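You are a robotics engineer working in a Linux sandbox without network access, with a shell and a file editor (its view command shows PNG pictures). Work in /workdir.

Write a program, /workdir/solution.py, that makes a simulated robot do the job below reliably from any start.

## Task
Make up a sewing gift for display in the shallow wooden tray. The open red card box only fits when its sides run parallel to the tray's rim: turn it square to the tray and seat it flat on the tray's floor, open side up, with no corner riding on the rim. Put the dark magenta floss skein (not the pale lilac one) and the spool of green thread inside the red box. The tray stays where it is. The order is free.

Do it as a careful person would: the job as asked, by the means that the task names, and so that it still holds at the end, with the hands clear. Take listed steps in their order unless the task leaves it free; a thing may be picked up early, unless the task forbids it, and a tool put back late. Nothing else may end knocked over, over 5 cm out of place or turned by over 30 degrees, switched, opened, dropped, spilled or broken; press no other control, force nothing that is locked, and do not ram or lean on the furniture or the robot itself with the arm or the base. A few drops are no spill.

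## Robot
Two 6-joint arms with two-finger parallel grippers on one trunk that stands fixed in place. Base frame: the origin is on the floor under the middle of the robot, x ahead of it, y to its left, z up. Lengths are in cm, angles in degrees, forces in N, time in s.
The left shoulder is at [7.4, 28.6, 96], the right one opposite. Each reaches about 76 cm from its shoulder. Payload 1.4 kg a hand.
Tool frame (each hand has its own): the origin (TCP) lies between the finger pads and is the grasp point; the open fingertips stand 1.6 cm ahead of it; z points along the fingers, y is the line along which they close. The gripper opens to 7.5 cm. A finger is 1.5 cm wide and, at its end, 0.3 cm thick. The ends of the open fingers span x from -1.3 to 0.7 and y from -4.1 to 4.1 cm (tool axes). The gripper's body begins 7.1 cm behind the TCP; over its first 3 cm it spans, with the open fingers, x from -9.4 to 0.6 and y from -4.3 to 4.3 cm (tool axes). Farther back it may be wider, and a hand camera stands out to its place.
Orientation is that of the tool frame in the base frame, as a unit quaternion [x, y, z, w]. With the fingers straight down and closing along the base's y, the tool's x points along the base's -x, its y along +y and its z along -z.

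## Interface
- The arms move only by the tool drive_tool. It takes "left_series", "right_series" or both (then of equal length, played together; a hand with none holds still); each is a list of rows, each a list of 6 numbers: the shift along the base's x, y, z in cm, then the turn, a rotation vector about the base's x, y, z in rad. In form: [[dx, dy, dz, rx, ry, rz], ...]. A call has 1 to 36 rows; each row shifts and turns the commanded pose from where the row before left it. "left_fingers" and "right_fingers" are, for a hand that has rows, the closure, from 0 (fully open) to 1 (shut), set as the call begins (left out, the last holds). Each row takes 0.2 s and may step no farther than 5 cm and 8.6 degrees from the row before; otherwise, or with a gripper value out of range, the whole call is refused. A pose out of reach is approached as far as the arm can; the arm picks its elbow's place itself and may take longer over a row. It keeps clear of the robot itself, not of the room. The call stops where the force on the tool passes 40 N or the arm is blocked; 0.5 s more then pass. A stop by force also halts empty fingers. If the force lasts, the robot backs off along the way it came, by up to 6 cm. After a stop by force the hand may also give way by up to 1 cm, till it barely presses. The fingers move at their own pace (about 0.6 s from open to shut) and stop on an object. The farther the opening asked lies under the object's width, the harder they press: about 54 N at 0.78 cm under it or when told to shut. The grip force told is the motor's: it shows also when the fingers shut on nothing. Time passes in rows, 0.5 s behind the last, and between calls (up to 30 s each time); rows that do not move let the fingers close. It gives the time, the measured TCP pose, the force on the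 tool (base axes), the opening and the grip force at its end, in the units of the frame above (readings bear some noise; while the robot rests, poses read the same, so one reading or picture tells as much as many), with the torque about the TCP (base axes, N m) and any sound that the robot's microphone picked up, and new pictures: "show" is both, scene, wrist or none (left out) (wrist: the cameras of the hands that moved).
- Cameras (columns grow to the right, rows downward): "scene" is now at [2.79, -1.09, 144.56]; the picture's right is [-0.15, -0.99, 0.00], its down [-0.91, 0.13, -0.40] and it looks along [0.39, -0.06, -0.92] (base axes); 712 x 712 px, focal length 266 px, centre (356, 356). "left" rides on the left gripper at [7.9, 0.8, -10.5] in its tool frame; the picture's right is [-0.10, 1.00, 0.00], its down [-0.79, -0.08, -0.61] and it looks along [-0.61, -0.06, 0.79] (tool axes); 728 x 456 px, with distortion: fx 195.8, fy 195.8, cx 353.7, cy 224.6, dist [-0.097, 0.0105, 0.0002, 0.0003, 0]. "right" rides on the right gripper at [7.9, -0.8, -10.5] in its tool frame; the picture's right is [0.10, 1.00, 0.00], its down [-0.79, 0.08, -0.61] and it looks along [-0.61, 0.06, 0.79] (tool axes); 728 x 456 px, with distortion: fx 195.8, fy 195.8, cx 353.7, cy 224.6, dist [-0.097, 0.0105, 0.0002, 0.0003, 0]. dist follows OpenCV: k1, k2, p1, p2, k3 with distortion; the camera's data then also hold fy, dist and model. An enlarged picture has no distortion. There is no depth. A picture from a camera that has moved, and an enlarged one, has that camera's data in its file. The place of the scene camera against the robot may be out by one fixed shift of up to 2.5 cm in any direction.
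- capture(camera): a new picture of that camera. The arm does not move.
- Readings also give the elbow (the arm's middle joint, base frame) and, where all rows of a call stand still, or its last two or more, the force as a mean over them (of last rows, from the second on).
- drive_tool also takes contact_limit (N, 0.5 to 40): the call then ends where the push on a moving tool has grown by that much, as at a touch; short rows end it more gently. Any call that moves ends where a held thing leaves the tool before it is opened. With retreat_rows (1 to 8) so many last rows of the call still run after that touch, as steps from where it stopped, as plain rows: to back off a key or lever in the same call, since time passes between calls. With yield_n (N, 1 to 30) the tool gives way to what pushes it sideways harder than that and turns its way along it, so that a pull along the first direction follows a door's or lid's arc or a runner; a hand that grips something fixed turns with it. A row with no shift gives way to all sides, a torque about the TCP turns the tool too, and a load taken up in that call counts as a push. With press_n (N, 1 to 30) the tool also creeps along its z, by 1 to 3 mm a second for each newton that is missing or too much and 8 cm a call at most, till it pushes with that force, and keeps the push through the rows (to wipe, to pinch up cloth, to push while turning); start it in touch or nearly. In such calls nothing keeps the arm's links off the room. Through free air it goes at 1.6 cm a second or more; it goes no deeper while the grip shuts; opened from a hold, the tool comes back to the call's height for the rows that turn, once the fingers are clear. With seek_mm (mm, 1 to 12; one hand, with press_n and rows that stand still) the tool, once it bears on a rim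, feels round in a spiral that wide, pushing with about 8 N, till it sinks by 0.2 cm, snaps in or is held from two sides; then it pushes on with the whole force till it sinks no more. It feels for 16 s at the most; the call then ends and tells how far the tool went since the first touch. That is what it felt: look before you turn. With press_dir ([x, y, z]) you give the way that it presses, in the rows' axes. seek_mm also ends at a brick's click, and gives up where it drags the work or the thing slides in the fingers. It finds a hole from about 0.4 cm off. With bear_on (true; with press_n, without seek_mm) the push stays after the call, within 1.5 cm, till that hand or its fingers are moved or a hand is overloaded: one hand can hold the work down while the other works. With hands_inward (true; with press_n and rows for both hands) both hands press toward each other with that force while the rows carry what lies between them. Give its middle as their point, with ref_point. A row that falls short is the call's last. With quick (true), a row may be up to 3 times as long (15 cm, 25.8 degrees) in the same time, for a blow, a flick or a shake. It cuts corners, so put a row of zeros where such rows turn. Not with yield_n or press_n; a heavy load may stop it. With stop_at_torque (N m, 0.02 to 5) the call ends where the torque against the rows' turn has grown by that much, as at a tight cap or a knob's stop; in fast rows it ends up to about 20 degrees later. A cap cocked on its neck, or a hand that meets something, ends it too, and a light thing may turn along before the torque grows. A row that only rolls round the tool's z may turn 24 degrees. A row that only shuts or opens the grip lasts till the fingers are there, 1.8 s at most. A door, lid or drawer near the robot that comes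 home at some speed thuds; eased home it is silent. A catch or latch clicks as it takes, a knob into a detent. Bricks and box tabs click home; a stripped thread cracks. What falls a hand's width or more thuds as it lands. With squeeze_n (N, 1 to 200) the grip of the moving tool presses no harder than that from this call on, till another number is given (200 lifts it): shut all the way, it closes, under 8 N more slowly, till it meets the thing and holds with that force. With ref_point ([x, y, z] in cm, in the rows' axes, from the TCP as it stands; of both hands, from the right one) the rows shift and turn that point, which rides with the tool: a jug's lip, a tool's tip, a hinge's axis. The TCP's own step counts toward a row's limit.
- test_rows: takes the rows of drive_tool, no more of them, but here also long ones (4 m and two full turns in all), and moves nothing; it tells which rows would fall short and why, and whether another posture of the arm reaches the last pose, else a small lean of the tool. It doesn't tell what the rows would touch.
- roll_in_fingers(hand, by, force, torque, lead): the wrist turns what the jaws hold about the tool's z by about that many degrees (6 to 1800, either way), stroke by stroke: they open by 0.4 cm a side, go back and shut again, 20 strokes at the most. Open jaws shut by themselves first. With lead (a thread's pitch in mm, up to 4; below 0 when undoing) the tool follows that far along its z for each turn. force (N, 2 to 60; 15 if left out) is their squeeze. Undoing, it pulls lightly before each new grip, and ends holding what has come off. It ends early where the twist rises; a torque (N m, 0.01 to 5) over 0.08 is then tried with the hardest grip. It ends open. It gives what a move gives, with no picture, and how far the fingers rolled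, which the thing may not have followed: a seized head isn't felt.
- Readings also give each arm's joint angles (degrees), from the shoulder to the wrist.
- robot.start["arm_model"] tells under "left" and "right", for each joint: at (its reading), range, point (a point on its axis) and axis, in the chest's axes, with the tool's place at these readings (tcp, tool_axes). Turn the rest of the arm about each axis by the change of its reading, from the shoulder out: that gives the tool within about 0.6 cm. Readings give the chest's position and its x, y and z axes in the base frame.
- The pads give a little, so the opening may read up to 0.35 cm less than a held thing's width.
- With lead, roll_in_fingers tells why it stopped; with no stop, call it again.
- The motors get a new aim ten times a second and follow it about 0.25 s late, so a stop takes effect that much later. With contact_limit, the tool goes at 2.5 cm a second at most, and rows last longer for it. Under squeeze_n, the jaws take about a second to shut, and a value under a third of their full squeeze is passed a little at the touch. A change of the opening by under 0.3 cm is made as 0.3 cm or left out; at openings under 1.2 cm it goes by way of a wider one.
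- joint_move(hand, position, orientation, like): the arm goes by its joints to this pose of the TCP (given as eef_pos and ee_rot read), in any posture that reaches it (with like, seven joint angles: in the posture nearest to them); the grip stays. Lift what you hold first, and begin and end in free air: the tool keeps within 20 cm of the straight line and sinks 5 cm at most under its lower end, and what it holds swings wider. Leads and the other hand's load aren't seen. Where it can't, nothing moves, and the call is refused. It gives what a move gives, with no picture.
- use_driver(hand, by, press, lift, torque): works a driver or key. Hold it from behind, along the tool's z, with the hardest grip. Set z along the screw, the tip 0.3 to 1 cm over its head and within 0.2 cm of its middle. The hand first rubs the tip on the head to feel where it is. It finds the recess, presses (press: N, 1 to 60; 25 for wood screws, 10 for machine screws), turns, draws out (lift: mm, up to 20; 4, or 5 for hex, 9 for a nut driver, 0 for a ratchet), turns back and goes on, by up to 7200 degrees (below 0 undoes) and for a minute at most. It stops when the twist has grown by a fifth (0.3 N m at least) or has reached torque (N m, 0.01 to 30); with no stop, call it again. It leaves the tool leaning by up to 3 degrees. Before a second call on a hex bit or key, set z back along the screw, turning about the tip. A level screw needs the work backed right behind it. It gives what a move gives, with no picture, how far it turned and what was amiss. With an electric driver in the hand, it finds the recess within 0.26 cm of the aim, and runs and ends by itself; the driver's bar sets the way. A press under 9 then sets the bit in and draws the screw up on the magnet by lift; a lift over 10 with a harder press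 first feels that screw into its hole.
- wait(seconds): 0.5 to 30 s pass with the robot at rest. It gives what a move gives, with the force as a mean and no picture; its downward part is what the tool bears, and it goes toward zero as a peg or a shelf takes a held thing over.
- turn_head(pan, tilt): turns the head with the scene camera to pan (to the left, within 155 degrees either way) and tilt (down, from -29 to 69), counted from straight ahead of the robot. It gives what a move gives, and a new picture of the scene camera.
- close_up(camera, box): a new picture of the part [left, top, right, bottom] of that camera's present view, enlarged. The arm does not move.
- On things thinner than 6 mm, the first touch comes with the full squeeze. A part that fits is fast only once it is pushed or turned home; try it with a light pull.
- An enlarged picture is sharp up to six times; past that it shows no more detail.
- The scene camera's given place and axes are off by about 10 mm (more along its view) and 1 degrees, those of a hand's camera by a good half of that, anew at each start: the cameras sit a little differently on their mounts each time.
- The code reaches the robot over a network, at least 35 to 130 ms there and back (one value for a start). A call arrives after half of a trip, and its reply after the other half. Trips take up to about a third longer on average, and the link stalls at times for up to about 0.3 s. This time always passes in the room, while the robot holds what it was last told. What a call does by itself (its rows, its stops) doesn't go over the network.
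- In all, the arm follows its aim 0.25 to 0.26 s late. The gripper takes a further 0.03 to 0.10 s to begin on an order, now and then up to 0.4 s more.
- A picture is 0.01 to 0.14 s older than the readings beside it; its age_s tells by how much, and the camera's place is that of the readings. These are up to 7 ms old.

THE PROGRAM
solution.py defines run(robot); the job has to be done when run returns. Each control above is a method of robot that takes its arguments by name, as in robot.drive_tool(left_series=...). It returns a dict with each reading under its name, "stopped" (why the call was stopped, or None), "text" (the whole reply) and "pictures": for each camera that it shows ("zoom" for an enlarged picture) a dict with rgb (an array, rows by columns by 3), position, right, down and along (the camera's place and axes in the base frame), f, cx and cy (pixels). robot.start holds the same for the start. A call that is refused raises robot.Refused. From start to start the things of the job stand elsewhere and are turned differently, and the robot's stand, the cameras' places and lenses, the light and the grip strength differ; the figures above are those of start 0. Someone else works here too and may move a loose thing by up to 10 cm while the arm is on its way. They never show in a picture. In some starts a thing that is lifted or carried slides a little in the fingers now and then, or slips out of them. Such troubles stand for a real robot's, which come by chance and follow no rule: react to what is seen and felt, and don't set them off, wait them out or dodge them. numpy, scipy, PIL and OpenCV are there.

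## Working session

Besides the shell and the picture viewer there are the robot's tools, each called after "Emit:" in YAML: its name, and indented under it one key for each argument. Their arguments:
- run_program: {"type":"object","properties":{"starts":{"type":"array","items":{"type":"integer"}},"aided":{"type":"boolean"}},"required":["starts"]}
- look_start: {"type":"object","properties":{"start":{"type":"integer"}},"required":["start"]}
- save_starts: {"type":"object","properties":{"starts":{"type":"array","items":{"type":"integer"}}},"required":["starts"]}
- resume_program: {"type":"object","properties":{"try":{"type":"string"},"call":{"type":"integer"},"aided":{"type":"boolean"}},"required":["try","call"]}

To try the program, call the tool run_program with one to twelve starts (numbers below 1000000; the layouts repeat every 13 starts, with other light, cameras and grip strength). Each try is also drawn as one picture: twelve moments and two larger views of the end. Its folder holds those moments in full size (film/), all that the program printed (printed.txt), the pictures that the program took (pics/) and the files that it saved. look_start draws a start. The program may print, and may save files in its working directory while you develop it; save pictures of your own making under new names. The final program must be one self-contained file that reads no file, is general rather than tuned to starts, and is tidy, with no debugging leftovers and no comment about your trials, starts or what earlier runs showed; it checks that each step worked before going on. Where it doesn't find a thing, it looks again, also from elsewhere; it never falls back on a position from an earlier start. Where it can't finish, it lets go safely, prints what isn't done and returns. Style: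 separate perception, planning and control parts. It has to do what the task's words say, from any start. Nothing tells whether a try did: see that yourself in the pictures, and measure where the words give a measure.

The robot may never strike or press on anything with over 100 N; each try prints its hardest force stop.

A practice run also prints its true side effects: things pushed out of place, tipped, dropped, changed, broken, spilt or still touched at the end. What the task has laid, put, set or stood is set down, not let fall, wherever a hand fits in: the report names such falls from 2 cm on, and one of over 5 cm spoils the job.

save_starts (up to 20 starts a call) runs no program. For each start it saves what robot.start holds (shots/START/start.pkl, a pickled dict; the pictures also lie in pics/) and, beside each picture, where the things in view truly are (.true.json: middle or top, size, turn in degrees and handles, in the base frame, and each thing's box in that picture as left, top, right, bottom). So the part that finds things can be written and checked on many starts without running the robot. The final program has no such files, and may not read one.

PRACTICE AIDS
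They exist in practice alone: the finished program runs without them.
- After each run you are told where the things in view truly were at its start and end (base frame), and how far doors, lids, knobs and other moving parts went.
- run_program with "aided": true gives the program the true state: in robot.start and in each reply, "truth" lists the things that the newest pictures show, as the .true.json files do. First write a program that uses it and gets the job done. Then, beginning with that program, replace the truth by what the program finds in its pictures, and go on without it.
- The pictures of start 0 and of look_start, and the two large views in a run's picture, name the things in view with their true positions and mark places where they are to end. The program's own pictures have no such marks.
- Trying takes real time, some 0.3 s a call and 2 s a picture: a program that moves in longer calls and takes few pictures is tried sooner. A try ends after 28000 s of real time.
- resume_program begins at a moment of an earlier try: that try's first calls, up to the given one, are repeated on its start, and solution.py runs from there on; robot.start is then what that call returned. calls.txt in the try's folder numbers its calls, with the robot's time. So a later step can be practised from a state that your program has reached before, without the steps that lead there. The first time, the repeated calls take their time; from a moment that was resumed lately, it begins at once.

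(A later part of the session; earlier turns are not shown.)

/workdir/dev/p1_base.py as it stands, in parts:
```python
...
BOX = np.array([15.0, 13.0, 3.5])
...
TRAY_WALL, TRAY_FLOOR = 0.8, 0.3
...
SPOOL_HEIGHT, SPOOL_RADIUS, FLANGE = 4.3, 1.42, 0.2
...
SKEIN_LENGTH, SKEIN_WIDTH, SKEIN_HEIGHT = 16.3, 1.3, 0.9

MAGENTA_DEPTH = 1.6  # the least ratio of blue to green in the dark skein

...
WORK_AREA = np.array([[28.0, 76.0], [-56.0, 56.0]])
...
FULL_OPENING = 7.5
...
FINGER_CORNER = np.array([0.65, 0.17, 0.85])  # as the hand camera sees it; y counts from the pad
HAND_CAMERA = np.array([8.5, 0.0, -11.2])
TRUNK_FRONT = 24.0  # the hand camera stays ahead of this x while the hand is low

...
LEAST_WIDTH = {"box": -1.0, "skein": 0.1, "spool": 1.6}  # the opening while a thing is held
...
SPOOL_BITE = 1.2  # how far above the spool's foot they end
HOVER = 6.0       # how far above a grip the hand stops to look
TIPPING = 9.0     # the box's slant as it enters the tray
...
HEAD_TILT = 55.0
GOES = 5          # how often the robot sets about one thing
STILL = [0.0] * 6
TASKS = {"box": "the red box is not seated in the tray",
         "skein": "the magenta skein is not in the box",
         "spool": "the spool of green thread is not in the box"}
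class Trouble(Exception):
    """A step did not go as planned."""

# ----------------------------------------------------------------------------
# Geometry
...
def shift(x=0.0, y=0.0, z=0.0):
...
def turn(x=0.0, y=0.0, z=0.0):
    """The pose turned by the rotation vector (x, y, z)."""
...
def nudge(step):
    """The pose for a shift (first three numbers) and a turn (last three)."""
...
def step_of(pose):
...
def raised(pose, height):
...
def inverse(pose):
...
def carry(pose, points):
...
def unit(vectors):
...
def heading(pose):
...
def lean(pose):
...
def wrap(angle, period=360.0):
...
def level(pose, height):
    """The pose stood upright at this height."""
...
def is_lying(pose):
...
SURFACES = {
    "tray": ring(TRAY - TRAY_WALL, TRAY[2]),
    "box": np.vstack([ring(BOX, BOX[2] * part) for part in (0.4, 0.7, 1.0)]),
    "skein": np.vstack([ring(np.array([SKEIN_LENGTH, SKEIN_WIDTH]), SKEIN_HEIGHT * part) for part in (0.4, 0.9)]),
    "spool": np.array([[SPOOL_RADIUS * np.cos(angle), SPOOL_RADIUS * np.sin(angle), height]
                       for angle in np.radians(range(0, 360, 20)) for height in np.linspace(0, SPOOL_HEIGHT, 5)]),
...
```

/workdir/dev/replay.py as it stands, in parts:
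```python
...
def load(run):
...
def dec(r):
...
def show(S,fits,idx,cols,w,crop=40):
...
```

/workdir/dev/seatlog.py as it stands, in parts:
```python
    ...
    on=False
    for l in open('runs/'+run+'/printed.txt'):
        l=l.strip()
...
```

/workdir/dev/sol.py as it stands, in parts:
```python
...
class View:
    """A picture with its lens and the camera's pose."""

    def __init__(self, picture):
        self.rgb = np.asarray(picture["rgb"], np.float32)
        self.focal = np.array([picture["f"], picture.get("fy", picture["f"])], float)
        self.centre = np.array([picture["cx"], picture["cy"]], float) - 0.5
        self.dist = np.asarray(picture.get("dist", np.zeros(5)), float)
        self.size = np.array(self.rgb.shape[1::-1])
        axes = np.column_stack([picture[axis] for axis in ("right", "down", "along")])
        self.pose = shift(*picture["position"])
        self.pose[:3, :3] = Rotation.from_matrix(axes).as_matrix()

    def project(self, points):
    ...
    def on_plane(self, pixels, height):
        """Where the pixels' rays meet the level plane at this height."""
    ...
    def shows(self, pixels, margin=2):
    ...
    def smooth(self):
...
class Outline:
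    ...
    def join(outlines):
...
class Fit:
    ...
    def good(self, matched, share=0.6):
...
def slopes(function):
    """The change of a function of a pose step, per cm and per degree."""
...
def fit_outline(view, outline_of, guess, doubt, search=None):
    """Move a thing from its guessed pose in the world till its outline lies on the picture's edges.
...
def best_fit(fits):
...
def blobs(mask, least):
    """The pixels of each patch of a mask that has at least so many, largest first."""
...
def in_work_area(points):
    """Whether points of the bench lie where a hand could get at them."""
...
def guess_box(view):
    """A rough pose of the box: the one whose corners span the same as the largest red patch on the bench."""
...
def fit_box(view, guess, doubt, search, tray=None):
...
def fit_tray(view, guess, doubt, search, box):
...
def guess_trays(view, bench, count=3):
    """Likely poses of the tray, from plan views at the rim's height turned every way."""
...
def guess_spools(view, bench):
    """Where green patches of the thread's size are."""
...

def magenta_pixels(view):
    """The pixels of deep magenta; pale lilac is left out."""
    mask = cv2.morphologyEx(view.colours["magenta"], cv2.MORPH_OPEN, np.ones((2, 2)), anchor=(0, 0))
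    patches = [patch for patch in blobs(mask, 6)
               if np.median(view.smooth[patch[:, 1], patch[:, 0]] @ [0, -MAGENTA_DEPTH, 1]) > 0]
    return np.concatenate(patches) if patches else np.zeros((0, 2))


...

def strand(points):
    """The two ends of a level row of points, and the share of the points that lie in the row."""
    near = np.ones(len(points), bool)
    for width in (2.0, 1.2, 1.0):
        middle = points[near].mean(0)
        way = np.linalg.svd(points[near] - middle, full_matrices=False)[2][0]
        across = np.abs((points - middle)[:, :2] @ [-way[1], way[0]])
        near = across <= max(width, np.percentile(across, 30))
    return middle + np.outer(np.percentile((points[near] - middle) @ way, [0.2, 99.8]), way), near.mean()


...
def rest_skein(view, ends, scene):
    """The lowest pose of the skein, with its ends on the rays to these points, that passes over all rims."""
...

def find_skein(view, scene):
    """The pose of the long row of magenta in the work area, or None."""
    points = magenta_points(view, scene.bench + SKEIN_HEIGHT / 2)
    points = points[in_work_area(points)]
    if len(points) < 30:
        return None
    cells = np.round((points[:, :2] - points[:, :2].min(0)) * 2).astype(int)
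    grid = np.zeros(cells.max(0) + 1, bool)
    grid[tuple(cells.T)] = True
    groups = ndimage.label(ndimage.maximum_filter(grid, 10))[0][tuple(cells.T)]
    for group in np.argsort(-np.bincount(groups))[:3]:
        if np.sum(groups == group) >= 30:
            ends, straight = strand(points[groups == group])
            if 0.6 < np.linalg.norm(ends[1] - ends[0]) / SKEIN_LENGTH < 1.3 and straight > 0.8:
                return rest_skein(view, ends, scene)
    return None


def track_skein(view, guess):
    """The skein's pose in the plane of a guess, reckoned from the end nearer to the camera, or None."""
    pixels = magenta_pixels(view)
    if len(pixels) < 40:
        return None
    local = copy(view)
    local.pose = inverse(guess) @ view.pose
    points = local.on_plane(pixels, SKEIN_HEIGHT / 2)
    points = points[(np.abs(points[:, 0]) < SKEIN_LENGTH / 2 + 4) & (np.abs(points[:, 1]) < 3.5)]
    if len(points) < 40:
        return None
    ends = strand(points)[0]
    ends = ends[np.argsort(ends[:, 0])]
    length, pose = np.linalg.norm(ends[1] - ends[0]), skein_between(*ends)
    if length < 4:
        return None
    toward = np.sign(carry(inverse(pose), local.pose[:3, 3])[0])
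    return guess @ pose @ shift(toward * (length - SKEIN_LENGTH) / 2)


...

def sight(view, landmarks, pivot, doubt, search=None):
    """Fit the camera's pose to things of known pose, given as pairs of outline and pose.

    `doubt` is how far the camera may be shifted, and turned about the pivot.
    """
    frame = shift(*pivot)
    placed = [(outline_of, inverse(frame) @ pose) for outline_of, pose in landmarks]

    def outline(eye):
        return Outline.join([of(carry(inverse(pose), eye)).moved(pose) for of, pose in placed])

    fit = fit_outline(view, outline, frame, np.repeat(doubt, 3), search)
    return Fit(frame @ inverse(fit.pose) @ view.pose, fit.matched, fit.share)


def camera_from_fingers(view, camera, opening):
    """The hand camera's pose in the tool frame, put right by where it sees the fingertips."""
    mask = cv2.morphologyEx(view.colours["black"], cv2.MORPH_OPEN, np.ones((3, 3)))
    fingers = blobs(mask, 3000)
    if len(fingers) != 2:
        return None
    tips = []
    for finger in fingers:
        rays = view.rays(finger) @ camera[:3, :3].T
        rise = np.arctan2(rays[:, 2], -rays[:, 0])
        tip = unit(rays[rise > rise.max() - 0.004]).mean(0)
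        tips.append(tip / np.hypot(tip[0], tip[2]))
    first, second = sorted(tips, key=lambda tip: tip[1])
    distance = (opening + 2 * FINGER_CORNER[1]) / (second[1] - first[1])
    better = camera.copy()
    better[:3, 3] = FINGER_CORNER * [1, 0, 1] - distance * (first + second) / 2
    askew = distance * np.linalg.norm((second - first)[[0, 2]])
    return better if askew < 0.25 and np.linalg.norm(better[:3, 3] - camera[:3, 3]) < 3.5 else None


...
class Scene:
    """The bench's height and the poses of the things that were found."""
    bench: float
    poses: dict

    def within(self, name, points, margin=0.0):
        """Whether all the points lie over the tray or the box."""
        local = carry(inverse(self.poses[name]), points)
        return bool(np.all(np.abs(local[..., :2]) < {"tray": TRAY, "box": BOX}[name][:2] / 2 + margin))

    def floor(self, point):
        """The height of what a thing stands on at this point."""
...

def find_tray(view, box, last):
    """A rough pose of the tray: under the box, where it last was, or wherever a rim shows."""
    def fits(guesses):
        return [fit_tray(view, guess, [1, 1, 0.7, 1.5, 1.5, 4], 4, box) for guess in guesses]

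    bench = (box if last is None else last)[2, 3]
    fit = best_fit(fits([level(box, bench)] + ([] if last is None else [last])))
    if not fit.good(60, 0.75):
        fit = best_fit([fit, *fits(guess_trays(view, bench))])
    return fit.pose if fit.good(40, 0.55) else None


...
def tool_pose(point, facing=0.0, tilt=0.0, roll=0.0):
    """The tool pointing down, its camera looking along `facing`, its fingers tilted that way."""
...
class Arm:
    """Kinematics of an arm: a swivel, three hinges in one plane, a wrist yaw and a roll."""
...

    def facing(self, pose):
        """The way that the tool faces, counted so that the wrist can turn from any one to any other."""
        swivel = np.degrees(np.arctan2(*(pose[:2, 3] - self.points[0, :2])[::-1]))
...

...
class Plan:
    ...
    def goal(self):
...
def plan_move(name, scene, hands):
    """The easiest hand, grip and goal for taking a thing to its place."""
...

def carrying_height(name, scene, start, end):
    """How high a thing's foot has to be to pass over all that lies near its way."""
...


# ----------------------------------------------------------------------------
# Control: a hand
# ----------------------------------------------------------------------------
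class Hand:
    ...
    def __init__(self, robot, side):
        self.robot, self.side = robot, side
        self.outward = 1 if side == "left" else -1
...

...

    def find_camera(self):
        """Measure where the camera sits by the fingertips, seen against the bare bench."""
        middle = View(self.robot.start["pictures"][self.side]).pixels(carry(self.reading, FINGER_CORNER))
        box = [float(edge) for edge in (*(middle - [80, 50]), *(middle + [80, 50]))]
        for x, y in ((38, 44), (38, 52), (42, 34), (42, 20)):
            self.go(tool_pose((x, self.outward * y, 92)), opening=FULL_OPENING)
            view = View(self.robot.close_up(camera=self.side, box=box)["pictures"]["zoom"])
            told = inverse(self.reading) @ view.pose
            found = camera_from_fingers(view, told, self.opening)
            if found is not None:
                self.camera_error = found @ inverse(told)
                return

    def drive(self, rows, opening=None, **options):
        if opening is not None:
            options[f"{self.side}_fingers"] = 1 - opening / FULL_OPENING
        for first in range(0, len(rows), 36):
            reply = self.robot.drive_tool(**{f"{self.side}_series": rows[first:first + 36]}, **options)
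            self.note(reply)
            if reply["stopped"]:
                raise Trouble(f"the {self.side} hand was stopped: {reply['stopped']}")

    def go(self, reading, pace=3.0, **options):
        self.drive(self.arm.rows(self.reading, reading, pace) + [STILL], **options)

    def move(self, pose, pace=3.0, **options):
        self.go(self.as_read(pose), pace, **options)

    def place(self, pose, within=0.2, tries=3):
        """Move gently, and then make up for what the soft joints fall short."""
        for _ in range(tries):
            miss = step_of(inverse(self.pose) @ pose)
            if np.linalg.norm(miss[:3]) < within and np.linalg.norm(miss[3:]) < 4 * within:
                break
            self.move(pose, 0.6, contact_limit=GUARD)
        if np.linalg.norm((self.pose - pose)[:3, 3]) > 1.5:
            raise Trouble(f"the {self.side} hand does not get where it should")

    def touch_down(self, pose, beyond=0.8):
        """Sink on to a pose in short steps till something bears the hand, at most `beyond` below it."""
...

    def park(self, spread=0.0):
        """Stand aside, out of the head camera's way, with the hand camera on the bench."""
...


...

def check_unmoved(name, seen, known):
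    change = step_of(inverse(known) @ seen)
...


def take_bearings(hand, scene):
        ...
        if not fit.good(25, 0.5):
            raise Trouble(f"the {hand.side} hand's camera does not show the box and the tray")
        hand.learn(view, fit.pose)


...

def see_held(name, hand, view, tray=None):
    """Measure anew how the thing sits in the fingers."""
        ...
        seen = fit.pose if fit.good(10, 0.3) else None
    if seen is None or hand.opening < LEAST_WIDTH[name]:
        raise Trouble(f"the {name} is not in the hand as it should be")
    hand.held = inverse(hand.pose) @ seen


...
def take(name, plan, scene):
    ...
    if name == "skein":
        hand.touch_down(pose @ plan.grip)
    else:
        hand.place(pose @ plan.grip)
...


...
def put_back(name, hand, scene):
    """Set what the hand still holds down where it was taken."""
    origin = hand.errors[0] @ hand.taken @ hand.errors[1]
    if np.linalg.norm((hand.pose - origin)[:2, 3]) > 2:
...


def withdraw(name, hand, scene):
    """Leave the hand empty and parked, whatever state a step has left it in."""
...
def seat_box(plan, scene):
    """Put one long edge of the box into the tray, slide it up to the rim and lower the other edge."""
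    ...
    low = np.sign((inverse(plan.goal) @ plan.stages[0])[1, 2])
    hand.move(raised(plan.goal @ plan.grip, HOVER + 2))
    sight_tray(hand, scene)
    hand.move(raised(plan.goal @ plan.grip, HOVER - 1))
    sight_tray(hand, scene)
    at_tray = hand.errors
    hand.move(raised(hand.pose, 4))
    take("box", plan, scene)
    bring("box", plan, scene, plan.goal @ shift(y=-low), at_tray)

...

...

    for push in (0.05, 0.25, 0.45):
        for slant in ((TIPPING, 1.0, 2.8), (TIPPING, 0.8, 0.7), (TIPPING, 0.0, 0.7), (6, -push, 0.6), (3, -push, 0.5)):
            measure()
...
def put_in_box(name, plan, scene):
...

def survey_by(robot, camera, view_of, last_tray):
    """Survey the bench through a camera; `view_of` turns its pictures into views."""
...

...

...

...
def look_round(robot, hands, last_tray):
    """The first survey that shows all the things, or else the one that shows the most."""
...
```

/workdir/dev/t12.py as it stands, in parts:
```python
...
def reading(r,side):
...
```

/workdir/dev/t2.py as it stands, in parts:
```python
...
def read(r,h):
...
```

View /workdir/tmp/b.png

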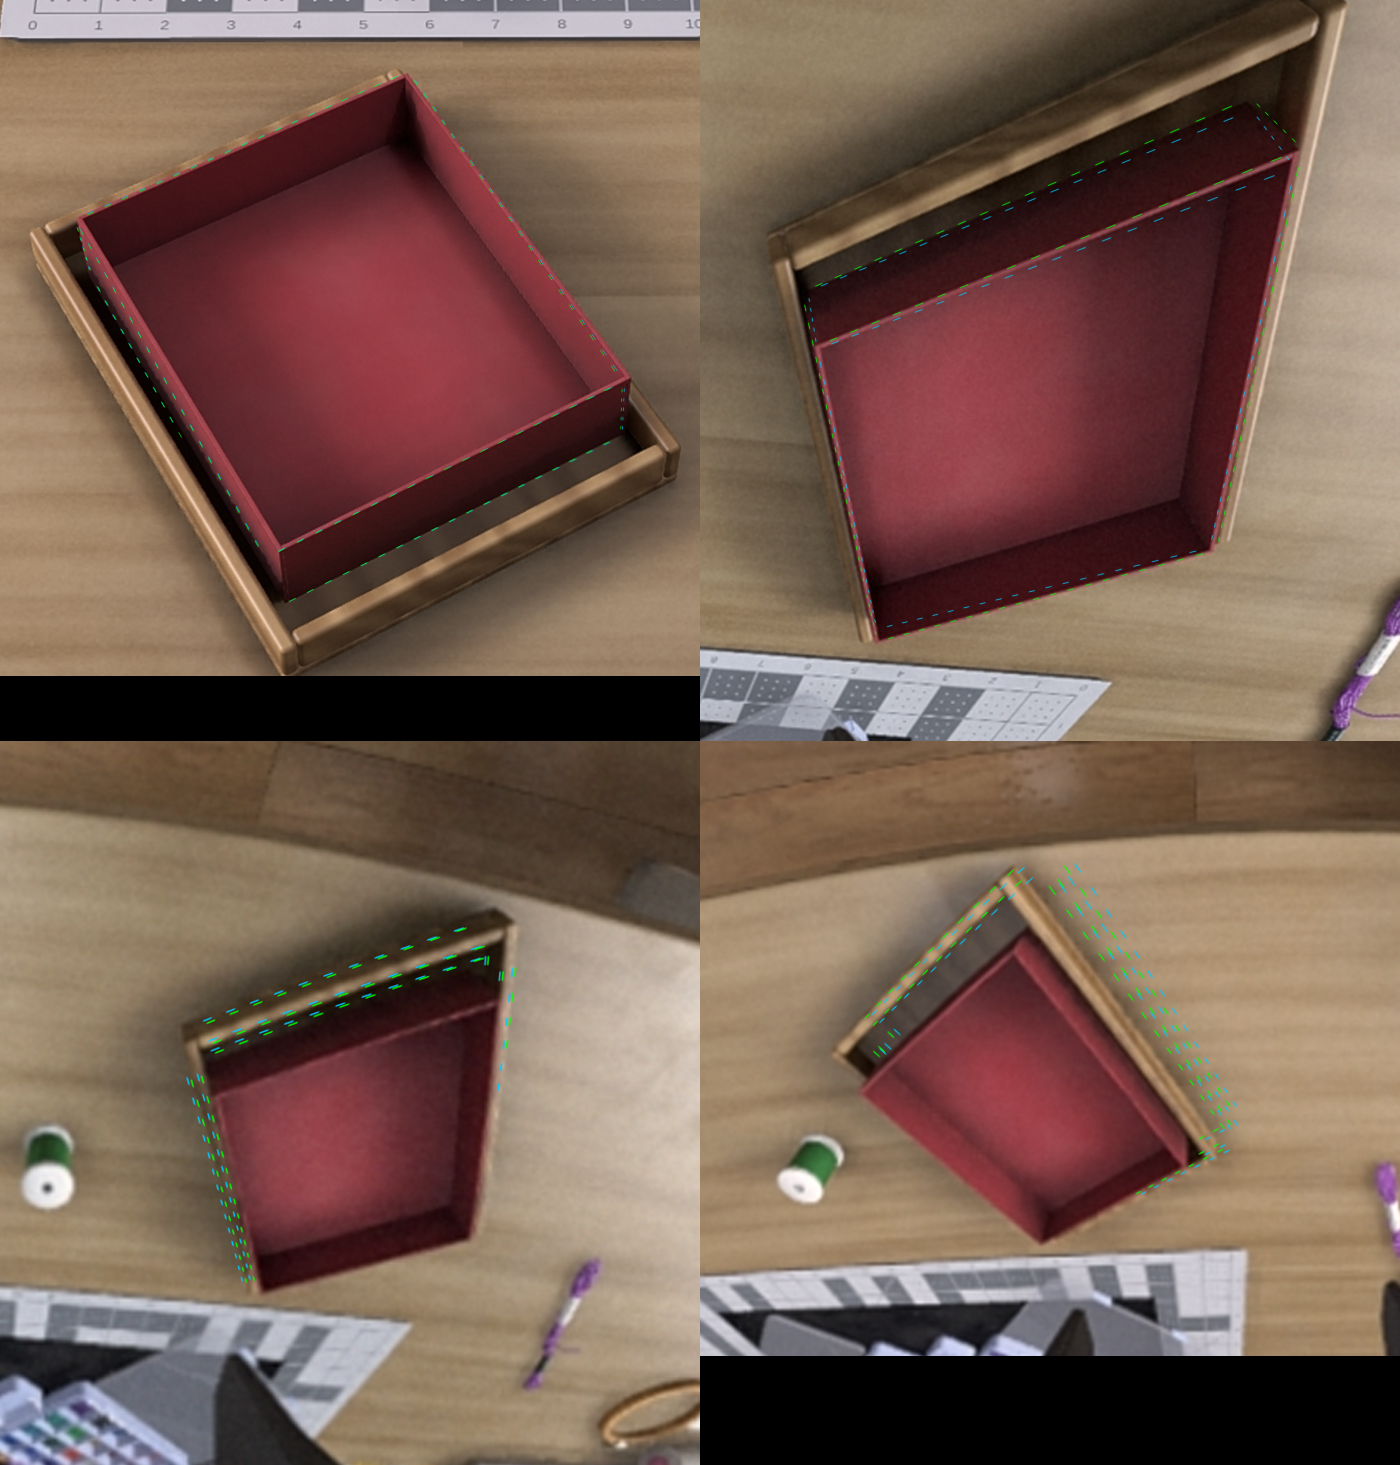

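View /workdir/tmp/a.png

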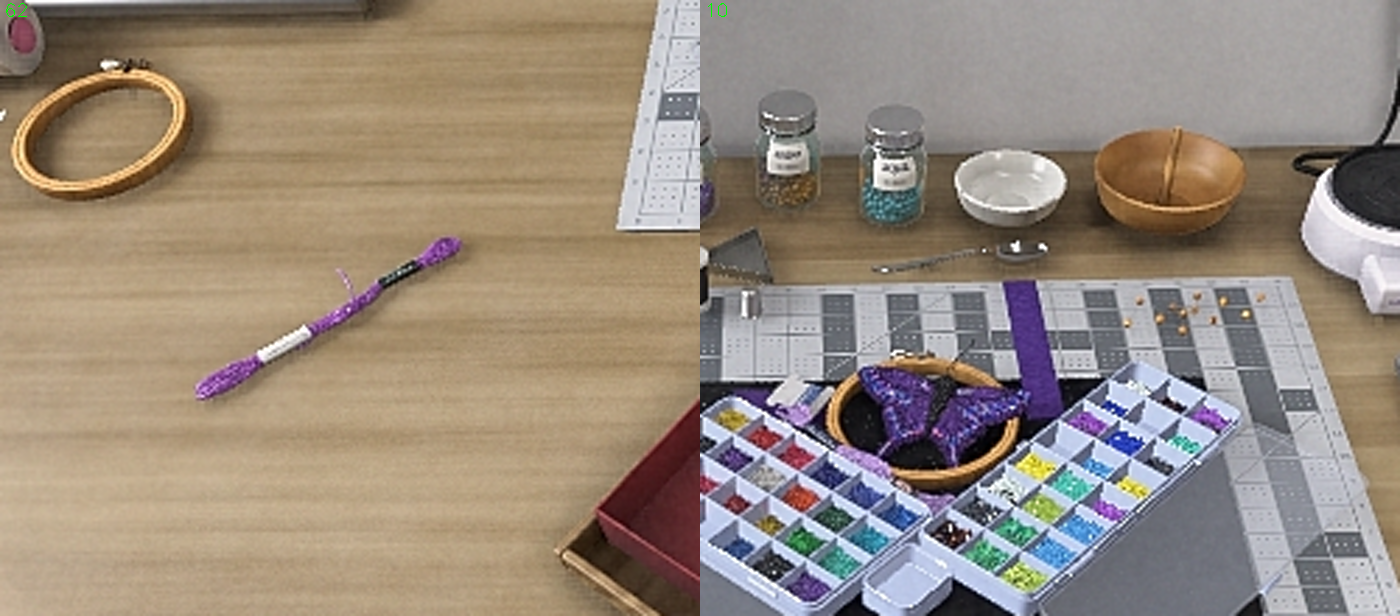

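```bash
cd /workdir; cp -r dev tmp/dev_007; python3 - <<'E'
import re
def sub(path,old,new,count=1):
    s=open(path).read(); assert old in s,(path,old); open(path,'w').write(s.replace(old,new,count))
def between(path,a,b,new):
    s=open(path).read(); i=s.index(a); j=s.index(b,i) if b else len(s); open(path,'w').write(s[:i]+new+s[j:])
P='dev/p3_find.py'
between(P,'def magenta_pixels','def strand','''def magenta_pixels(view):
    mask = cv2.morphologyEx(view.colours["magenta"], cv2.MORPH_OPEN, np.ones((2, 2)), anchor=(0, 0))
    return np.concatenate([np.zeros((0, 2), int), *blobs(mask, 6)])


''')
between(P,'def find_skein','def track_skein','''def find_skein(view, scene):
    """The pose of the long row of deep magenta in the work area, or None; pale lilac is passed over."""
    pixels = magenta_pixels(view)
    if len(pixels) < 30:
        return None
    points = view.on_plane(pixels, scene.bench + SKEIN_HEIGHT / 2)
    near = in_work_area(points)
    points, colours = points[near], view.smooth[pixels[near, 1], pixels[near, 0]]
    cells = np.round(2 * (points[:, :2] - WORK_AREA[:, 0])).astype(int)
    grid = np.zeros(cells.max(0, initial=0) + 1, bool)
    grid[tuple(cells.T)] = True
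    groups = ndimage.label(ndimage.maximum_filter(grid, 10))[0][tuple(cells.T)]
    for group in np.argsort(-np.bincount(groups))[:3]:
        chosen = groups == group
        if chosen.sum() >= 30 and np.median(colours[chosen] @ [0.5, -MAGENTA_DEPTH, 0.5]) > 0:
            ends, straight = strand(points[chosen])
            if 0.6 < np.linalg.norm(ends[1] - ends[0]) / SKEIN_LENGTH < 1.3 and straight > 0.8:
                return rest_skein(view, ends, scene)
    return None


''')
between(P,'def sight(view','def camera_from_fingers','''def track_spool(view, guess):
    """The pose of the spool that rests near a guess in the same attitude, or None."""
    middle = carry(guess, [0, 0, SPOOL_HEIGHT / 2])
    ways = [(place - middle)[:2] for place in guess_spools(view, middle[2] - SPOOL_HEIGHT / 2)]
    doubt = [0.2, 1, 1, 10, 2, 0.1] if is_lying(guess) else [1, 1, 0.3, 1, 1, 0.1]
    fit = best_fit([fit_outline(view, spool_outline, shift(*way) @ guess, doubt, 16)
                    for way in [np.zeros(2), *ways] if np.linalg.norm(way) < 5])
    return fit.pose if fit.good(12, 0.35) else None


''')
between(P,'def find_tray',None,'''def find_box(plain, zoom):
    """A first fit of the box, with the enlarged view that it was made in; None if it does not show."""
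    guess = guess_box(plain)
    if guess is None:
        return None, None
    view = zoom(plain, guess[:3, 3], 16)
    fit = fit_box(view, guess, [5, 5, 5, 8, 8, 10], 30)
    return (fit.pose if fit.good(35, 0.4) else None), view


def settle_box(view, box, tray):
    """The box's best fit by a known tray, whose rim and shadow can mislead a first fit."""
    eye, top = carry(inverse(tray), [view.pose[:3, 3], carry(box, [0, 0, BOX[2]])])
    top += (eye - top) * (TRAY_FLOOR + BOX[2] - top[2]) / (eye - top)[2]
    flat = tray @ shift(*top) @ turn(z=heading(inverse(tray) @ box)) @ shift(z=-BOX[2])
    fits = [fit_box(view, guess, [0.4, 0.4, 0.5, 1.5, 1.5, 1.5], None, tray) for guess in (box, flat)]
    return fit_box(view, best_fit(fits).pose, [2, 2, 2, 4, 4, 4], 3, tray)


def find_tray(view, box, last, doubt):
    """A rough pose of the tray: under the box, where the last scene had it, or wherever a rim shows."""
    def fits(guesses):
        return [fit_tray(view, guess, [1, 1, *doubt, 4], 4, box) for guess in guesses]

    bench = last.bench if last else box[2, 3]
    fit = best_fit(fits([level(box, bench)] + ([last.poses["tray"]] if last else [])))
    if not fit.good(50, 0.75):
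        fit = best_fit([fit, *fits(guess_trays(view, bench))])
    return fit.pose if fit.good(30, 0.5) else None


def find_loose(view, scene):
    """Add to the scene what it lacks of the skein and the spool, as far as the view shows them."""
    for name, find in (("skein", find_skein), ("spool", find_spool)):
        pose = None if name in scene.poses else find(view, scene)
        if pose is not None:
            scene.poses[name] = pose


def survey(plain, zoom, last=None):
    """The scene as a camera shows it, or None if the box or the tray does not show.

    `zoom(plain, point, reach)` gives an enlarged view of what lies round a point. The camera's
    pose is only roughly known, so a first survey turns it till the tray stands level; `last`
    is an earlier survey from the same spot, whose levelling and bench then hold.
    """
    levelling, doubt = (last.levelling, [0.1, 0.2, 0.2]) if last else (np.eye(4), [0.7, 1.5, 1.5])
    plain.pose = levelling @ plain.pose
    box, near_box = find_box(plain, zoom)
    if box is None:
        return None
    wide = zoom(plain, np.r_[WORK_AREA.mean(1), box[2, 3]], 56)
    guess = find_tray(wide, box, last, doubt)
    if guess is None:
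        return None
    near_tray = near_box if np.linalg.norm((guess - box)[:2, 3]) < 3 else zoom(plain, guess[:3, 3], 16)
    tray = fit_tray(near_tray, guess, [0.5, 0.5, *doubt, 2], None, box)
    box = settle_box(near_box, box, tray.pose)
    if not (tray.good(30, 0.5) and box.good(35, 0.6)):
        return None
    tray, box = tray.pose, box.pose
    if not last:
        flat = lean(inverse(tray) @ box) < 2
        up, pivot = unit(tray[:3, 2] + 3 * flat * box[:3, 2]), shift(*tray[:3, 3])
        levelling = pivot @ turn(*np.degrees(np.cross(up, [0, 0, 1]))) @ inverse(pivot)
        box, wide.pose = levelling @ box, levelling @ wide.pose
    bench = last.bench if last else tray[2, 3]
    scene = Scene(bench, levelling, {"tray": level(tray, bench), "box": box})
    find_loose(wide, scene)
    return scene


''')
sub(P,'''    """The bench's height and the poses of the things that were found."""
    bench: float
''','''    """The bench's height, the turn that levelled the camera, and the poses of the things that were found."""
    bench: float
    levelling: np.ndarray
''')
sub('dev/p1_base.py','MAGENTA_DEPTH = 1.6  # the least ratio of blue to green in the dark skein','MAGENTA_DEPTH = 1.5  # the least ratio of red and blue to green in the dark skein')
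sub('dev/p1_base.py','''TRUNK_FRONT = 24.0''','''FRICTION = np.array([0.15, 0.7, 0.25, 0.12, 0.28, 0.15])  # how far each joint trails its command
TRUNK_FRONT = 24.0''')
sub('dev/p1_base.py','''HOVER = 6.0 ''','''VANTAGE = 21.0    # how far above a thing the hand gets an overview of it
HOVER = 6.0 ''')
P='dev/p4_arm.py'
s=open(P).read().replace('_solve','solve'); open(P,'w').write(s)
between(P,'    def facing',None,'''    def roll(self, poses):
        """The last joint's turn at tool poses."""
        angles = self.solve(poses)[0][..., 5].reshape(-1, 1)
        turns = np.tile(np.eye(4), (len(angles), 1, 1))
        turns[:, :3, :3] = Rotation.from_rotvec(angles * [0, 0, 1], degrees=True).as_matrix()
        return turns.reshape(poses.shape)

    def turned(self, pose, turns):
        """The tool's pose after small turns of the joints."""
        slope = slopes(lambda step: self.solve(pose @ nudge(step))[0])
        return pose @ nudge(np.linalg.lstsq(slope, turns, rcond=None)[0])

    def swivel(self, point):
        return np.degrees(np.arctan2(*(point[:2] - self.points[0, :2])[::-1]))

    def facing(self, pose):
        """The way that the tool faces, counted so that the wrist can turn from any one to any other."""
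        swivel = self.swivel(pose[:3, 3])
        return swivel + wrap(heading(pose @ turn(z=90)) - 90 - swivel)

    def path(self, start, end, pace):
        """Tool poses that ease from one pose to another, about `pace` cm apart."""
        first, last = self.facing(start), self.facing(end)
        slant = turn(z=-first) @ shift(*-start[:3, 3]) @ start
        change = step_of(turn(z=-last) @ end @ inverse(slant))[3:]
        way = end[:3, 3] - start[:3, 3]
        angle = abs(last - first) + np.linalg.norm(change)
        count = max(2, int(np.ceil(max(np.linalg.norm(way) / pace, angle / min(5, 3 * pace)))))
        parts = np.linspace(0, 1, count + 1)
        return np.array([shift(*(start[:3, 3] + part * way)) @ turn(z=first + part * (last - first))
                         @ turn(*(part * change)) @ slant for part in parts ** 2 * (3 - 2 * parts)])


''')
P='dev/p5_plan.py'
sub(P,'''def carrying_height''','''def vantage(hand, point):
    """A pose within reach, high over the bench, from which the hand's camera has a free view of a point."""
    tilts = np.arange(0, 61, 5)
    poses = np.array([tool_pose(point, hand.arm.swivel(point), tilt) @ shift(-2.5, 0, -VANTAGE / np.cos(np.radians(tilt)))
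                      for tilt in tilts])
    return poses[np.argmax(np.minimum(hand.room(poses), 3) - np.abs(tilts - 15) / 50)]


def carrying_height''')
P='dev/p6_control.py'
between(P,'# Control: a hand','    def find_camera','''# Control: the cameras and the hands
# ----------------------------------------------------------------------------

class Camera:
    def __init__(self, robot, name):
        self.robot, self.name = robot, name

    def look(self):
        return View(self.robot.capture(camera=self.name)["pictures"][self.name])

    def close_up(self, middle, half):
        box = [float(edge) for edge in (*(middle - half), *(middle + half))]
        return View(self.robot.close_up(camera=self.name, box=box)["pictures"]["zoom"])

    def zoom(self, plain, point, reach):
        """An enlarged view of what lies within reach of a point in the camera's present view."""
        half = reach * plain.focal[0] / np.linalg.norm(point - plain.pose[:3, 3])
        if half > plain.size.min() / 2:
            return copy(plain)
        view = self.close_up(np.clip(plain.pixels(point), half, plain.size - half), half)
        view.pose = plain.pose @ inverse(plain.told) @ view.told
        return view


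class Head(Camera):
    def __init__(self, robot):
        super().__init__(robot, "scene")
        self.last = None
        robot.turn_head(pan=0, tilt=HEAD_TILT)

    def survey(self):
        scene = survey(self.look(), self.zoom, self.last)
        self.last = scene or self.last
        return scene


class Hand(Camera):
    """An arm with its gripper and camera.

    Its readings are off by a shift in the world and by a bend in the wrist. These two
    errors are learnt anew whenever its camera sights a thing of known pose.
    """

    def __init__(self, robot, side):
        super().__init__(robot, side)
        self.outward = 1 if side == "left" else -1
        self.arm = Arm(robot.start["arm_model"][side], np.array(robot.start["chest position"]))
        self.errors = np.eye(4), np.eye(4)
        self.camera_error = np.eye(4)
        self.trail = np.zeros(6)  # how far each joint is taken to trail its command
        self.held = None          # the pose of the held thing in the tool frame
        self.taken = None         # the reading at which it was taken
        self.note(robot.start)

    def note(self, reply):
        self.reading = shift(*reply[f"{self.name}_eef_pos"])
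        self.reading[:3, :3] = Rotation.from_quat(reply[f"{self.name}_ee_rot"]).as_matrix()
        self.opening = reply[f"{self.name}_gripper_width"]
        self.borne = reply[f"{self.name}_contact_force"][2]

    def bend(self, readings):
        """The wrist's error in the tool frame; it does not roll with the tool."""
        roll = self.arm.roll(readings)
        return inverse(roll) @ self.errors[1] @ roll

    def as_true(self, reading):
        return self.errors[0] @ reading @ self.bend(reading)

    def as_read(self, poses):
        readings = shifted = inverse(self.errors[0]) @ poses
        for _ in range(2):
            readings = shifted @ inverse(self.bend(readings))
        return readings

    @property
    def pose(self):
        return self.as_true(self.reading)

    def room(self, poses):
        return self.arm.room(self.as_read(poses))

    def look(self):
        view = super().look()
        view.pose = self.pose @ self.camera_error @ inverse(self.reading) @ view.told
        return view

    def learn(self, view, correction):
        """Take it that the hand, and its view with it, truly lies where the correction moves it."""
        tool, roll, bend = correction @ self.pose, self.arm.roll(self.reading), np.eye(4)
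        bend[:3, :3] = self.reading[:3, :3].T @ tool[:3, :3]
        self.errors = shift(*(tool - self.reading)[:3, 3]), roll @ bend @ inverse(roll)
        view.pose = correction @ view.pose

''')
between(P,'    def find_camera','    def move(','''    def find_camera(self):
        """Measure where the camera sits by the fingertips, seen against the bare bench."""
        tips = View(self.robot.start["pictures"][self.name]).pixels(carry(self.reading, FINGER_CORNER))
        for x, y in ((38, 44), (38, 52), (42, 34), (42, 20)):
            self.go(tool_pose((x, self.outward * y, 92)), opening=FULL_OPENING)
            view = self.close_up(tips, np.array([80, 50]))
            told = inverse(self.reading) @ view.told
            found = camera_from_fingers(view, told, self.opening)
            if found is not None:
                self.camera_error = found @ inverse(told)
                return

    def drive(self, rows, opening=None, **options):
        if opening is not None:
            options[f"{self.name}_fingers"] = 1 - opening / FULL_OPENING
        for first in range(0, len(rows), 36):
            try:
                reply = self.robot.drive_tool(**{f"{self.name}_series": rows[first:first + 36]}, **options)
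            except self.robot.Refused as refusal:
                raise Trouble(f"a move of the {self.name} hand was refused: {refusal}") from refusal
            self.note(reply)
            if reply["stopped"]:
                self.trail = np.zeros(6)
                raise Trouble(f"the {self.name} hand was stopped: {reply['stopped']}")

    def go(self, reading, pace=3.0, **options):
        """Move till the readings show a pose; a first row takes up the friction of joints that turn back."""
        path = self.arm.path(self.reading, reading, pace)
        turns = wrap(np.diff(self.arm.solve(path)[0], axis=0))
        lead = np.clip(self.trail + 8 * turns.sum(0), -FRICTION, FRICTION) - self.trail
        for step in (lead, *turns):
            self.trail = np.clip(self.trail + step, -FRICTION, FRICTION)
        steps = [(self.reading, self.arm.turned(self.reading, lead)), *zip(path, path[1:])]
        rows = [[*(after - before)[:3, 3], *np.radians(step_of(after @ inverse(before))[3:])] for before, after in steps]
        self.drive(rows + [STILL], **options)

''')
s=open(P).read().replace('self.side','self.name').replace('hand.side','hand.name'); open(P,'w').write(s)
between(P,'    def park','# ------','''    def park(self):
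        """Stand aside, out of the head camera's way."""
        self.go(tool_pose((30, 43 * self.outward, 98), -40 * self.outward, 35), opening=FULL_OPENING)


''')
between(P,'def check_unmoved','def see_held','''def check_unmoved(name, seen, known, distance=3.0):
    change = step_of(inverse(known) @ seen)
    if np.linalg.norm(change[:3]) > distance or (name != "spool" and abs(change[5]) > 10):
        raise Trouble(f"the {name} is no longer where it was")


def take_bearings(hand, scene):
    """Learn the hand's errors, however large, from a look down on the box."""
    box = scene.poses["box"]
    hand.move(vantage(hand, box[:3, 3]))
    seen, view = find_box(hand.look(), hand.zoom)
    if seen is not None:
        seen = seen @ turn(z=180 * (seen[:3, 0] @ box[:3, 0] < 0))
        fit = settle_box(view, seen, seen @ inverse(box) @ scene.poses["tray"])
    if seen is None or not fit.good(35, 0.6):
        raise Trouble(f"the {hand.name} hand's camera does not show the box")
    check_unmoved("box", fit.pose, box, 7.0)
    hand.learn(view, box @ inverse(fit.pose))


def sight_box(hand, scene):
    """Learn the hand's errors from a close look at the box, which must be where it was."""
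    view, box = hand.look(), scene.poses["box"]
    fit = best_fit([fit_box(view, box, [2, 2, 0.7, 1.5, 1.5, 5], search, scene.poses["tray"]) for search in (10, 35)])
    if not fit.good(25, 0.55):
        raise Trouble("the box does not show where it was")
    check_unmoved("box", fit.pose, box)
    hand.learn(view, box @ inverse(fit.pose))
    return view


def sight_tray(hand, scene):
    """Learn the hand's errors from a look at the empty tray."""
    view, tray = hand.look(), scene.poses["tray"]
    for spread in ((0,), (-1.5, 0, 1.5)):
        fit = best_fit([fit_tray(view, tray @ shift(x, y), [0.6, 0.6, 0.5, 1, 1, 1], None, scene.poses["box"])
                        for x, y in product(spread, spread)])
        if fit.good(50, 0.75):
            break
    if not fit.good(35, 0.55):
        raise Trouble("the tray does not show where it was")
    hand.learn(view, tray @ inverse(fit.pose))


def see_loose(name, view, guess):
    """The pose of the skein or the spool that rests near a guess."""
    seen = (track_skein if name == "skein" else track_spool)(view, guess)
    if seen is None:
        raise Trouble(f"the {name} does not show where it was")
    check_unmoved(name, seen, guess)
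    return seen


''')
sub(P,'''    if seen is None or hand.opening < LEAST_WIDTH[name]:
        raise Trouble(f"the {name} is not in the hand as it should be")
    hand.held = inverse(hand.pose) @ seen
''','''    if hand.opening < LEAST_WIDTH[name] or (seen is None and name == "box"):
        raise Trouble(f"the {name} is not in the hand as it should be")
    if seen is not None:
        hand.held = inverse(hand.pose) @ seen
''')
sub(P,'''        hand.touch_down(pose @ plan.grip)
''','''        hand.touch_down(pose @ plan.grip, 1.3)
        pose = raised(pose, (hand.pose - pose @ plan.grip)[2, 3])
''')
sub(P,'hand.errors[0] @ hand.taken @ hand.errors[1]','hand.as_true(hand.taken)')
sub(P,'''    hand.move(raised(plan.goal @ plan.grip, HOVER + 2))
    sight_tray(hand, scene)
    hand.move(raised(plan.goal @ plan.grip, HOVER - 1))
    sight_tray(hand, scene)
    at_tray = hand.errors
    hand.move(raised(hand.pose, 4))
''','''    at_box, at_tray = hand.errors, None
    if not scene.within("tray", scene.poses["box"][:3, 3], 4.0):
        for pose in (vantage(hand, plan.goal[:3, 3]), *(raised(plan.goal @ plan.grip, HOVER + more) for more in (3, -1))):
            hand.move(pose)
            sight_tray(hand, scene)
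        hand.move(raised(hand.pose, 4))
        at_tray, hand.errors = hand.errors, at_box
''')
sub(P,'for push in (0.05, 0.25, 0.45):','for push in (0.0, 0.2, 0.4):')
sub(P,'(TIPPING, 0.0, 0.7), (6, -push, 0.6), (3, -push, 0.5))','(TIPPING, 0.1, 0.7), (6, -push, 0.6), (3, 0.1 - push, 0.5))')
between(P,'def survey_by',None,'''def look_round(head, hands):
    """Survey the bench by the head, and look for what that misses from over the bench with each hand."""
    scene = head.survey() or head.survey()
    for hand, y in product(hands, (12, 38)):
        if scene and len(scene.poses) == len(SURFACES):
            break
        with suppress(Trouble):
            if scene:
                take_bearings(hand, scene)
            hand.move(tool_pose((44, y * hand.outward, 100), 0, 20))
            scene = scene or survey(hand.look(), hand.zoom)
            if scene:
                find_loose(hand.look(), scene)
        hand.park()
    return scene


def move_thing(name, scene, hands):
    """One go at taking a thing to its place; the hand ends empty and parked."""
    hand = plan_move(name, scene, hands).hand
    try:
        take_bearings(hand, scene)
        print(hand.name, "errors", hand.errors[0][:3, 3], step_of(hand.errors[1])[3:])
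        plan = plan_move(name, scene, [hand])
        print("plan", name, plan.cost, step_of(plan.grip))
        if name == "box":
            seat_box(plan, scene)
        else:
            put_in_box(name, plan, scene)
    finally:
        withdraw(name, hand, scene)


def run(robot):
    head, hands = Head(robot), [Hand(robot, side) for side in ("left", "right")]
    for hand in hands:
        hand.find_camera()
        print(hand.name, "camera", hand.camera_error[:3, 3])
        hand.park()
    goes = Counter()
    while True:
        scene = look_round(head, hands)
        if scene is None:
            print("Not done: the red box or the wooden tray was not found.")
            return
        print("scene", round(scene.bench, 2), {k: step_of(v) for k, v in scene.poses.items()}, scene.unfinished())
        unfinished = scene.unfinished()
        name = next((name for name in unfinished if name in scene.poses and goes[name] < GOES), None)
        if name is None:
            break
        goes[name] += 1
        try:
            move_thing(name, scene, hands)
        except Trouble as trouble:
            print(f"TROUBLE with the {name}: {trouble}.")
    for name in unfinished:
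        print(f"Not done: {TASKS[name]}" + ("." if name in scene.poses else "; it was not found."))
    if not unfinished:
        print("Done: the box is seated in the tray, with the skein and the spool in it.")
''')
P='dev/p2_fit.py'
sub(P,'''    """A picture with its lens and the camera's pose."""''','''    """A picture with its lens and the camera's pose, both as the robot told it and as it is best known."""''')
sub(P,'''        self.pose = shift(*picture["position"])
        self.pose[:3, :3] = Rotation.from_matrix(axes).as_matrix()
''','''        self.told = shift(*picture["position"])
        self.told[:3, :3] = Rotation.from_matrix(axes).as_matrix()
        self.pose = self.told
''')
E
cat > dev/harness.py <<'E'


# ---- practice harness ----
import pickle as _pk, traceback as _tb, time as _time, builtins as _bi
np.set_printoptions(precision=2, suppress=True, linewidth=220)
_run = run
_lines = []


def print(*a):
    t = ' '.join(map(str, a))
    _lines.append(t)
    if t.startswith(('TROUBLE', 'Trouble', 'Done', 'Not done', 'Traceback')):
        _bi.print(t[:400] if not t.startswith('Traceback') else t)


class _Log:
    def __init__(s, robot):
        s.r, s.Refused, s.log, s.n = robot, robot.Refused, [], 0
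        s.start = robot.start
        s.keep('start', {}, robot.start)

    def keep(s, name, args, r):
        e = {k: v for k, v in r.items() if k != 'pictures'}
        e['pictures'] = {k: {**p, 'rgb': cv2.imencode('.png', p['rgb'])[1]} for k, p in (r.get('pictures') or {}).items()}
        s.log.append((name, args, e))

    def __getattr__(s, name):
        def call(**a):
            r = getattr(s.r, name)(**a)
            s.n += 1
            s.keep(name, a, r)
            if name == 'drive_tool':
                h = 'left' if 'left_series' in a else 'right'
                t = np.sum(a[h + '_series'][1:], 0)
                print('      #%d t%.0f %s d%s r%s -> %s F%s w%.2f %s' % (s.n, r['clock'], h[0], t[:3], np.degrees(t[3:]).round(1), np.array(r[h + '_eef_pos']), np.array(r[h + '_contact_force']), r[h + '_gripper_width'], r['stopped'] or ''))
            else:
                print('      #%d %s %s' % (s.n, name, a.get('camera', '')))
            return r
        return call


def run(robot):
    log = _Log(robot)
    try:
        _run(log)
    except Exception:
        print(_tb.format_exc())
    print('cpu', _time.process_time())
    open('trace.txt', 'w').write('\n'.join(_lines) + '\n')
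    _pk.dump(log.log, open('log.pkl', 'wb'))
E
sed -i "s#/printed.txt#/trace.txt#" dev/summ.py dev/seatlog.py; dev/build.sh
cat > dev/t16.py <<'E'
# offline head surveys on logged pictures
import sys,glob,time; sys.path.insert(0,'/workdir/dev')
from replay import *
import sol as S
for run in sorted(glob.glob('runs/%s_*'%sys.argv[1])):
    L=load(run); last=None; tilt=None; seen=set(); first=None
    for n,(name,a,r) in enumerate(L):
        if name=='turn_head': tilt=a['tilt']
        if name!='capture' or a['camera']!='scene' or tilt!=55: continue
        T={t['name']:t for t in r.get('truth',[]) if 'centre' in t}
        key=str(T)
        if key in seen and len(sys.argv)<3: continue
        seen.add(key)
        zs=[]
        for m in range(n+1,n+4):
            if m<len(L) and L[m][0]=='close_up': zs.append(m)
            else: break
        class C(S.Camera):
            def close_up(s,mid,half):
                box=np.r_[mid-half,mid+half]; m=min(zs,key=lambda m:np.abs(np.array(L[m][1]['box'])-box).sum())
                return S.View(dec(L[m][2])['pictures']['zoom'])
        fits=[]; orig=S.fit_outline
        def fo(*a):
            f=orig(*a); fits.append('%d/%.2f'%(f.matched,f.share)); return f
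        S.fit_outline=fo; t0=time.time()
        sc=S.survey(S.View(dec(r)['pictures']['scene']),C(None,'scene').zoom,last); S.fit_outline=orig
        if sc is None: print(run[-7:],n,'NONE',fits); continue
        last=sc
        b=sc.poses['box']; rel=S.step_of(S.inverse(sc.poses['tray'])@b); rel[3:]=[0,S.lean(b),S.wrap(S.heading(b)-S.heading(sc.poses['tray']),180)]
        tr=''
        if 'floss tray' in T:
            tt,tb=T['floss tray'],T['red gift box']; d=S.carry(S.turn(z=-S.heading(sc.poses['tray'])),np.array(tb['centre'])-tt['centre']); tr=(d[:2],S.wrap(tb['yaw']-tt['yaw'],180))
        print(run[-7:],n,rel,*tr,sc.unfinished(),[k for k in('skein','spool') if k not in sc.poses],' '.join(fits[-5:]),'%.1fs'%(time.time()-t0))
E
python3 dev/t16.py 007 | cut -c1-190
```

```text
1530 dev/sol.py
_start1 8 [-40.14 -14.58   0.44   0.     0.09 -32.15] [-39.99 -14.4 ] -33.0 ['box', 'skein', 'spool'] [] 118/0.81 119/0.97 118/0.96 119/0.97 39/0.93 4.9s
_start1 56 [-0.02  0.22  0.98  0.    0.07 -0.77] [ 0.22 -0.03] 0.0 ['box', 'skein', 'spool'] [] 60/0.81 96/0.99 97/0.99 95/0.98 39/0.93 1.4s
_start1 116 [0.71 0.07 0.93 0.   0.02 0.07] [ 1.33 -0.14] 0.0 ['skein', 'spool'] [] 51/0.71 108/1.00 105/1.00 108/1.00 39/0.93 4.7s
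_start1 181 [0.71 0.07 0.93 0.   0.03 0.09] [ 1.33 -0.14] 0.0 ['skein', 'spool'] [] 53/0.84 105/0.99 102/0.99 105/0.99 41/0.98 1.1s
_start1 217 [0.71 0.07 0.93 0.   0.02 0.11] [ 1.33 -0.14] 0.0 ['skein'] [] 7/0.17 8/0.19 4/0.10 1/0.02 7/0.17 4.6s
_start2 8 [-26.46  11.69   0.47   0.     0.1  -60.19] ['box', 'skein', 'spool'] [] 130/0.94 121/1.00 121/1.00 121/1.00 36/0.86 4.8s
_start2 83 [-26.04  11.95   0.47   0.     0.11 -60.97] ['box', 'spool'] [] 118/0.92 123/1.00 123/1.00 123/1.00 37/0.88 1.6s
_start3 8 [-30.5   10.11   0.3    0.     0.04   9.47] ['box', 'skein', 'spool'] [] 118/0.92 117/0.90 117/0.90 117/0.90 40/0.95 5.4s
_start3 63 [ 0.26  0.1   0.83  0.    0.24 -0.41] ['skein', 'spool'] [] 64/0.79 85/1.00 85/1.00 85/1.00 40/0.95 1.5s
_start3 100 [ 0.04 -0.36  0.83  0.    0.24 -0.26] ['spool'] [] 65/0.81 67/0.74 86/0.98 86/1.00 38/0.90 1.3s
_start3 136 [-0.04  0.39  0.9   0.    0.24 -0.27] [] [] 8/0.19 12/0.29 4/0.10 8/0.19 10/0.24 1.8s
_start4 8 [ -8.87 -26.02   0.46   0.     0.06  39.46] ['box', 'skein', 'spool'] [] 119/1.00 113/0.99 113/0.99 113/0.99 37/0.88 6.5s
_start4 59 [0.59 0.21 0.87 0.   0.26 0.15] ['skein', 'spool'] [] 71/0.95 99/0.94 96/0.94 99/0.94 37/0.88 1.6s
_start4 93 [0.31 0.43 0.88 0.   0.25 0.04] ['spool'] [] 70/0.95 102/0.95 102/0.96 102/0.95 39/0.93 1.6s
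_start5 8 [-35.16   4.61   0.39   0.     0.07 -64.93] ['box', 'skein', 'spool'] [] 126/0.91 130/1.00 130/1.00 130/1.00 36/0.86 4.9s
_start5 59 [ 0.31  0.26  0.97  0.    0.26 -0.03] ['box', 'skein', 'spool'] [] 66/0.76 86/1.00 86/1.00 86/1.00 37/0.88 1.2s
_start5 95 [0.21 0.38 0.97 0.   0.27 0.03] ['box', 'skein', 'spool'] [] 71/0.81 86/1.00 86/1.00 86/1.00 39/0.93 1.2s
_start5 131 [0.29 0.3  0.96 0.   0.25 0.02] ['box', 'skein'] [] 4/0.10 13/0.31 12/0.29 7/0.17 8/0.19 1.7s
_start6 8 [-26.09  24.53   0.05   0.     0.07 -38.66] [-26.06  24.45] -39.0 ['box', 'skein', 'spool'] [] 139/0.93 113/0.88 114/0.88 114/0.88 36/0.86 4.7s
_start6 60 [ 0.45 -0.14  0.58  0.    0.06  1.06] [ 0.5  -0.01] 0.0 ['skein', 'spool'] [] 80/1.00 106/1.00 106/1.00 106/1.00 36/0.86 1.3s
_start6 84 [ 0.46 -0.13  0.57  0.    0.07  1.03] [ 0.5  -0.01] 0.0 ['skein', 'spool'] [] 77/0.99 106/1.00 106/1.00 106/1.00 39/0.93 1.3s
_start6 132 [ 0.46 -0.12  0.59  0.    0.06  1.07] [ 0.5  -0.01] 0.0 ['skein', 'spool'] ['spool'] 73/0.96 76/0.99 106/1.00 107/1.00 106/1.00 1.3s
_start7 10 [-32.37   8.77   0.18   0.     0.04  59.31] ['box', 'skein', 'spool'] [] 110/0.89 109/1.00 109/1.00 109/1.00 36/0.86 5.2s
_start7 59 [ 0.37  0.16  0.62  0.    0.14 -0.15] ['skein', 'spool'] [] 67/0.85 82/0.96 83/0.97 82/0.96 35/0.83 1.3s
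_start7 90 [ 0.37  0.15  0.62  0.    0.1  -0.16] ['spool'] [] 64/0.84 84/0.99 84/0.99 84/0.99 35/0.83 0.9s
_start7 126 [ 0.41  0.1   0.7   0.    0.21 -0.15] [] [] 10/0.24 9/0.21 4/0.10 7/0.17 9/0.21 1.2s
_start9 8 [-16.53 -32.69   0.12   0.     0.08  -8.61] ['box', 'skein', 'spool'] [] 138/0.93 126/0.98 126/0.98 126/0.98 39/0.93 3.7s
_start9 21 [-13.26 -26.42   0.13   0.     0.09  -6.11] ['box', 'skein', 'spool'] [] 124/0.93 115/0.99 115/0.99 115/0.99 37/0.88 1.2s
_start9 70 [ 0.15 -0.25  0.65  0.    0.1  -0.48] ['skein', 'spool'] [] 87/0.98 111/0.97 111/0.97 123/0.95 38/0.90 1.0s
```

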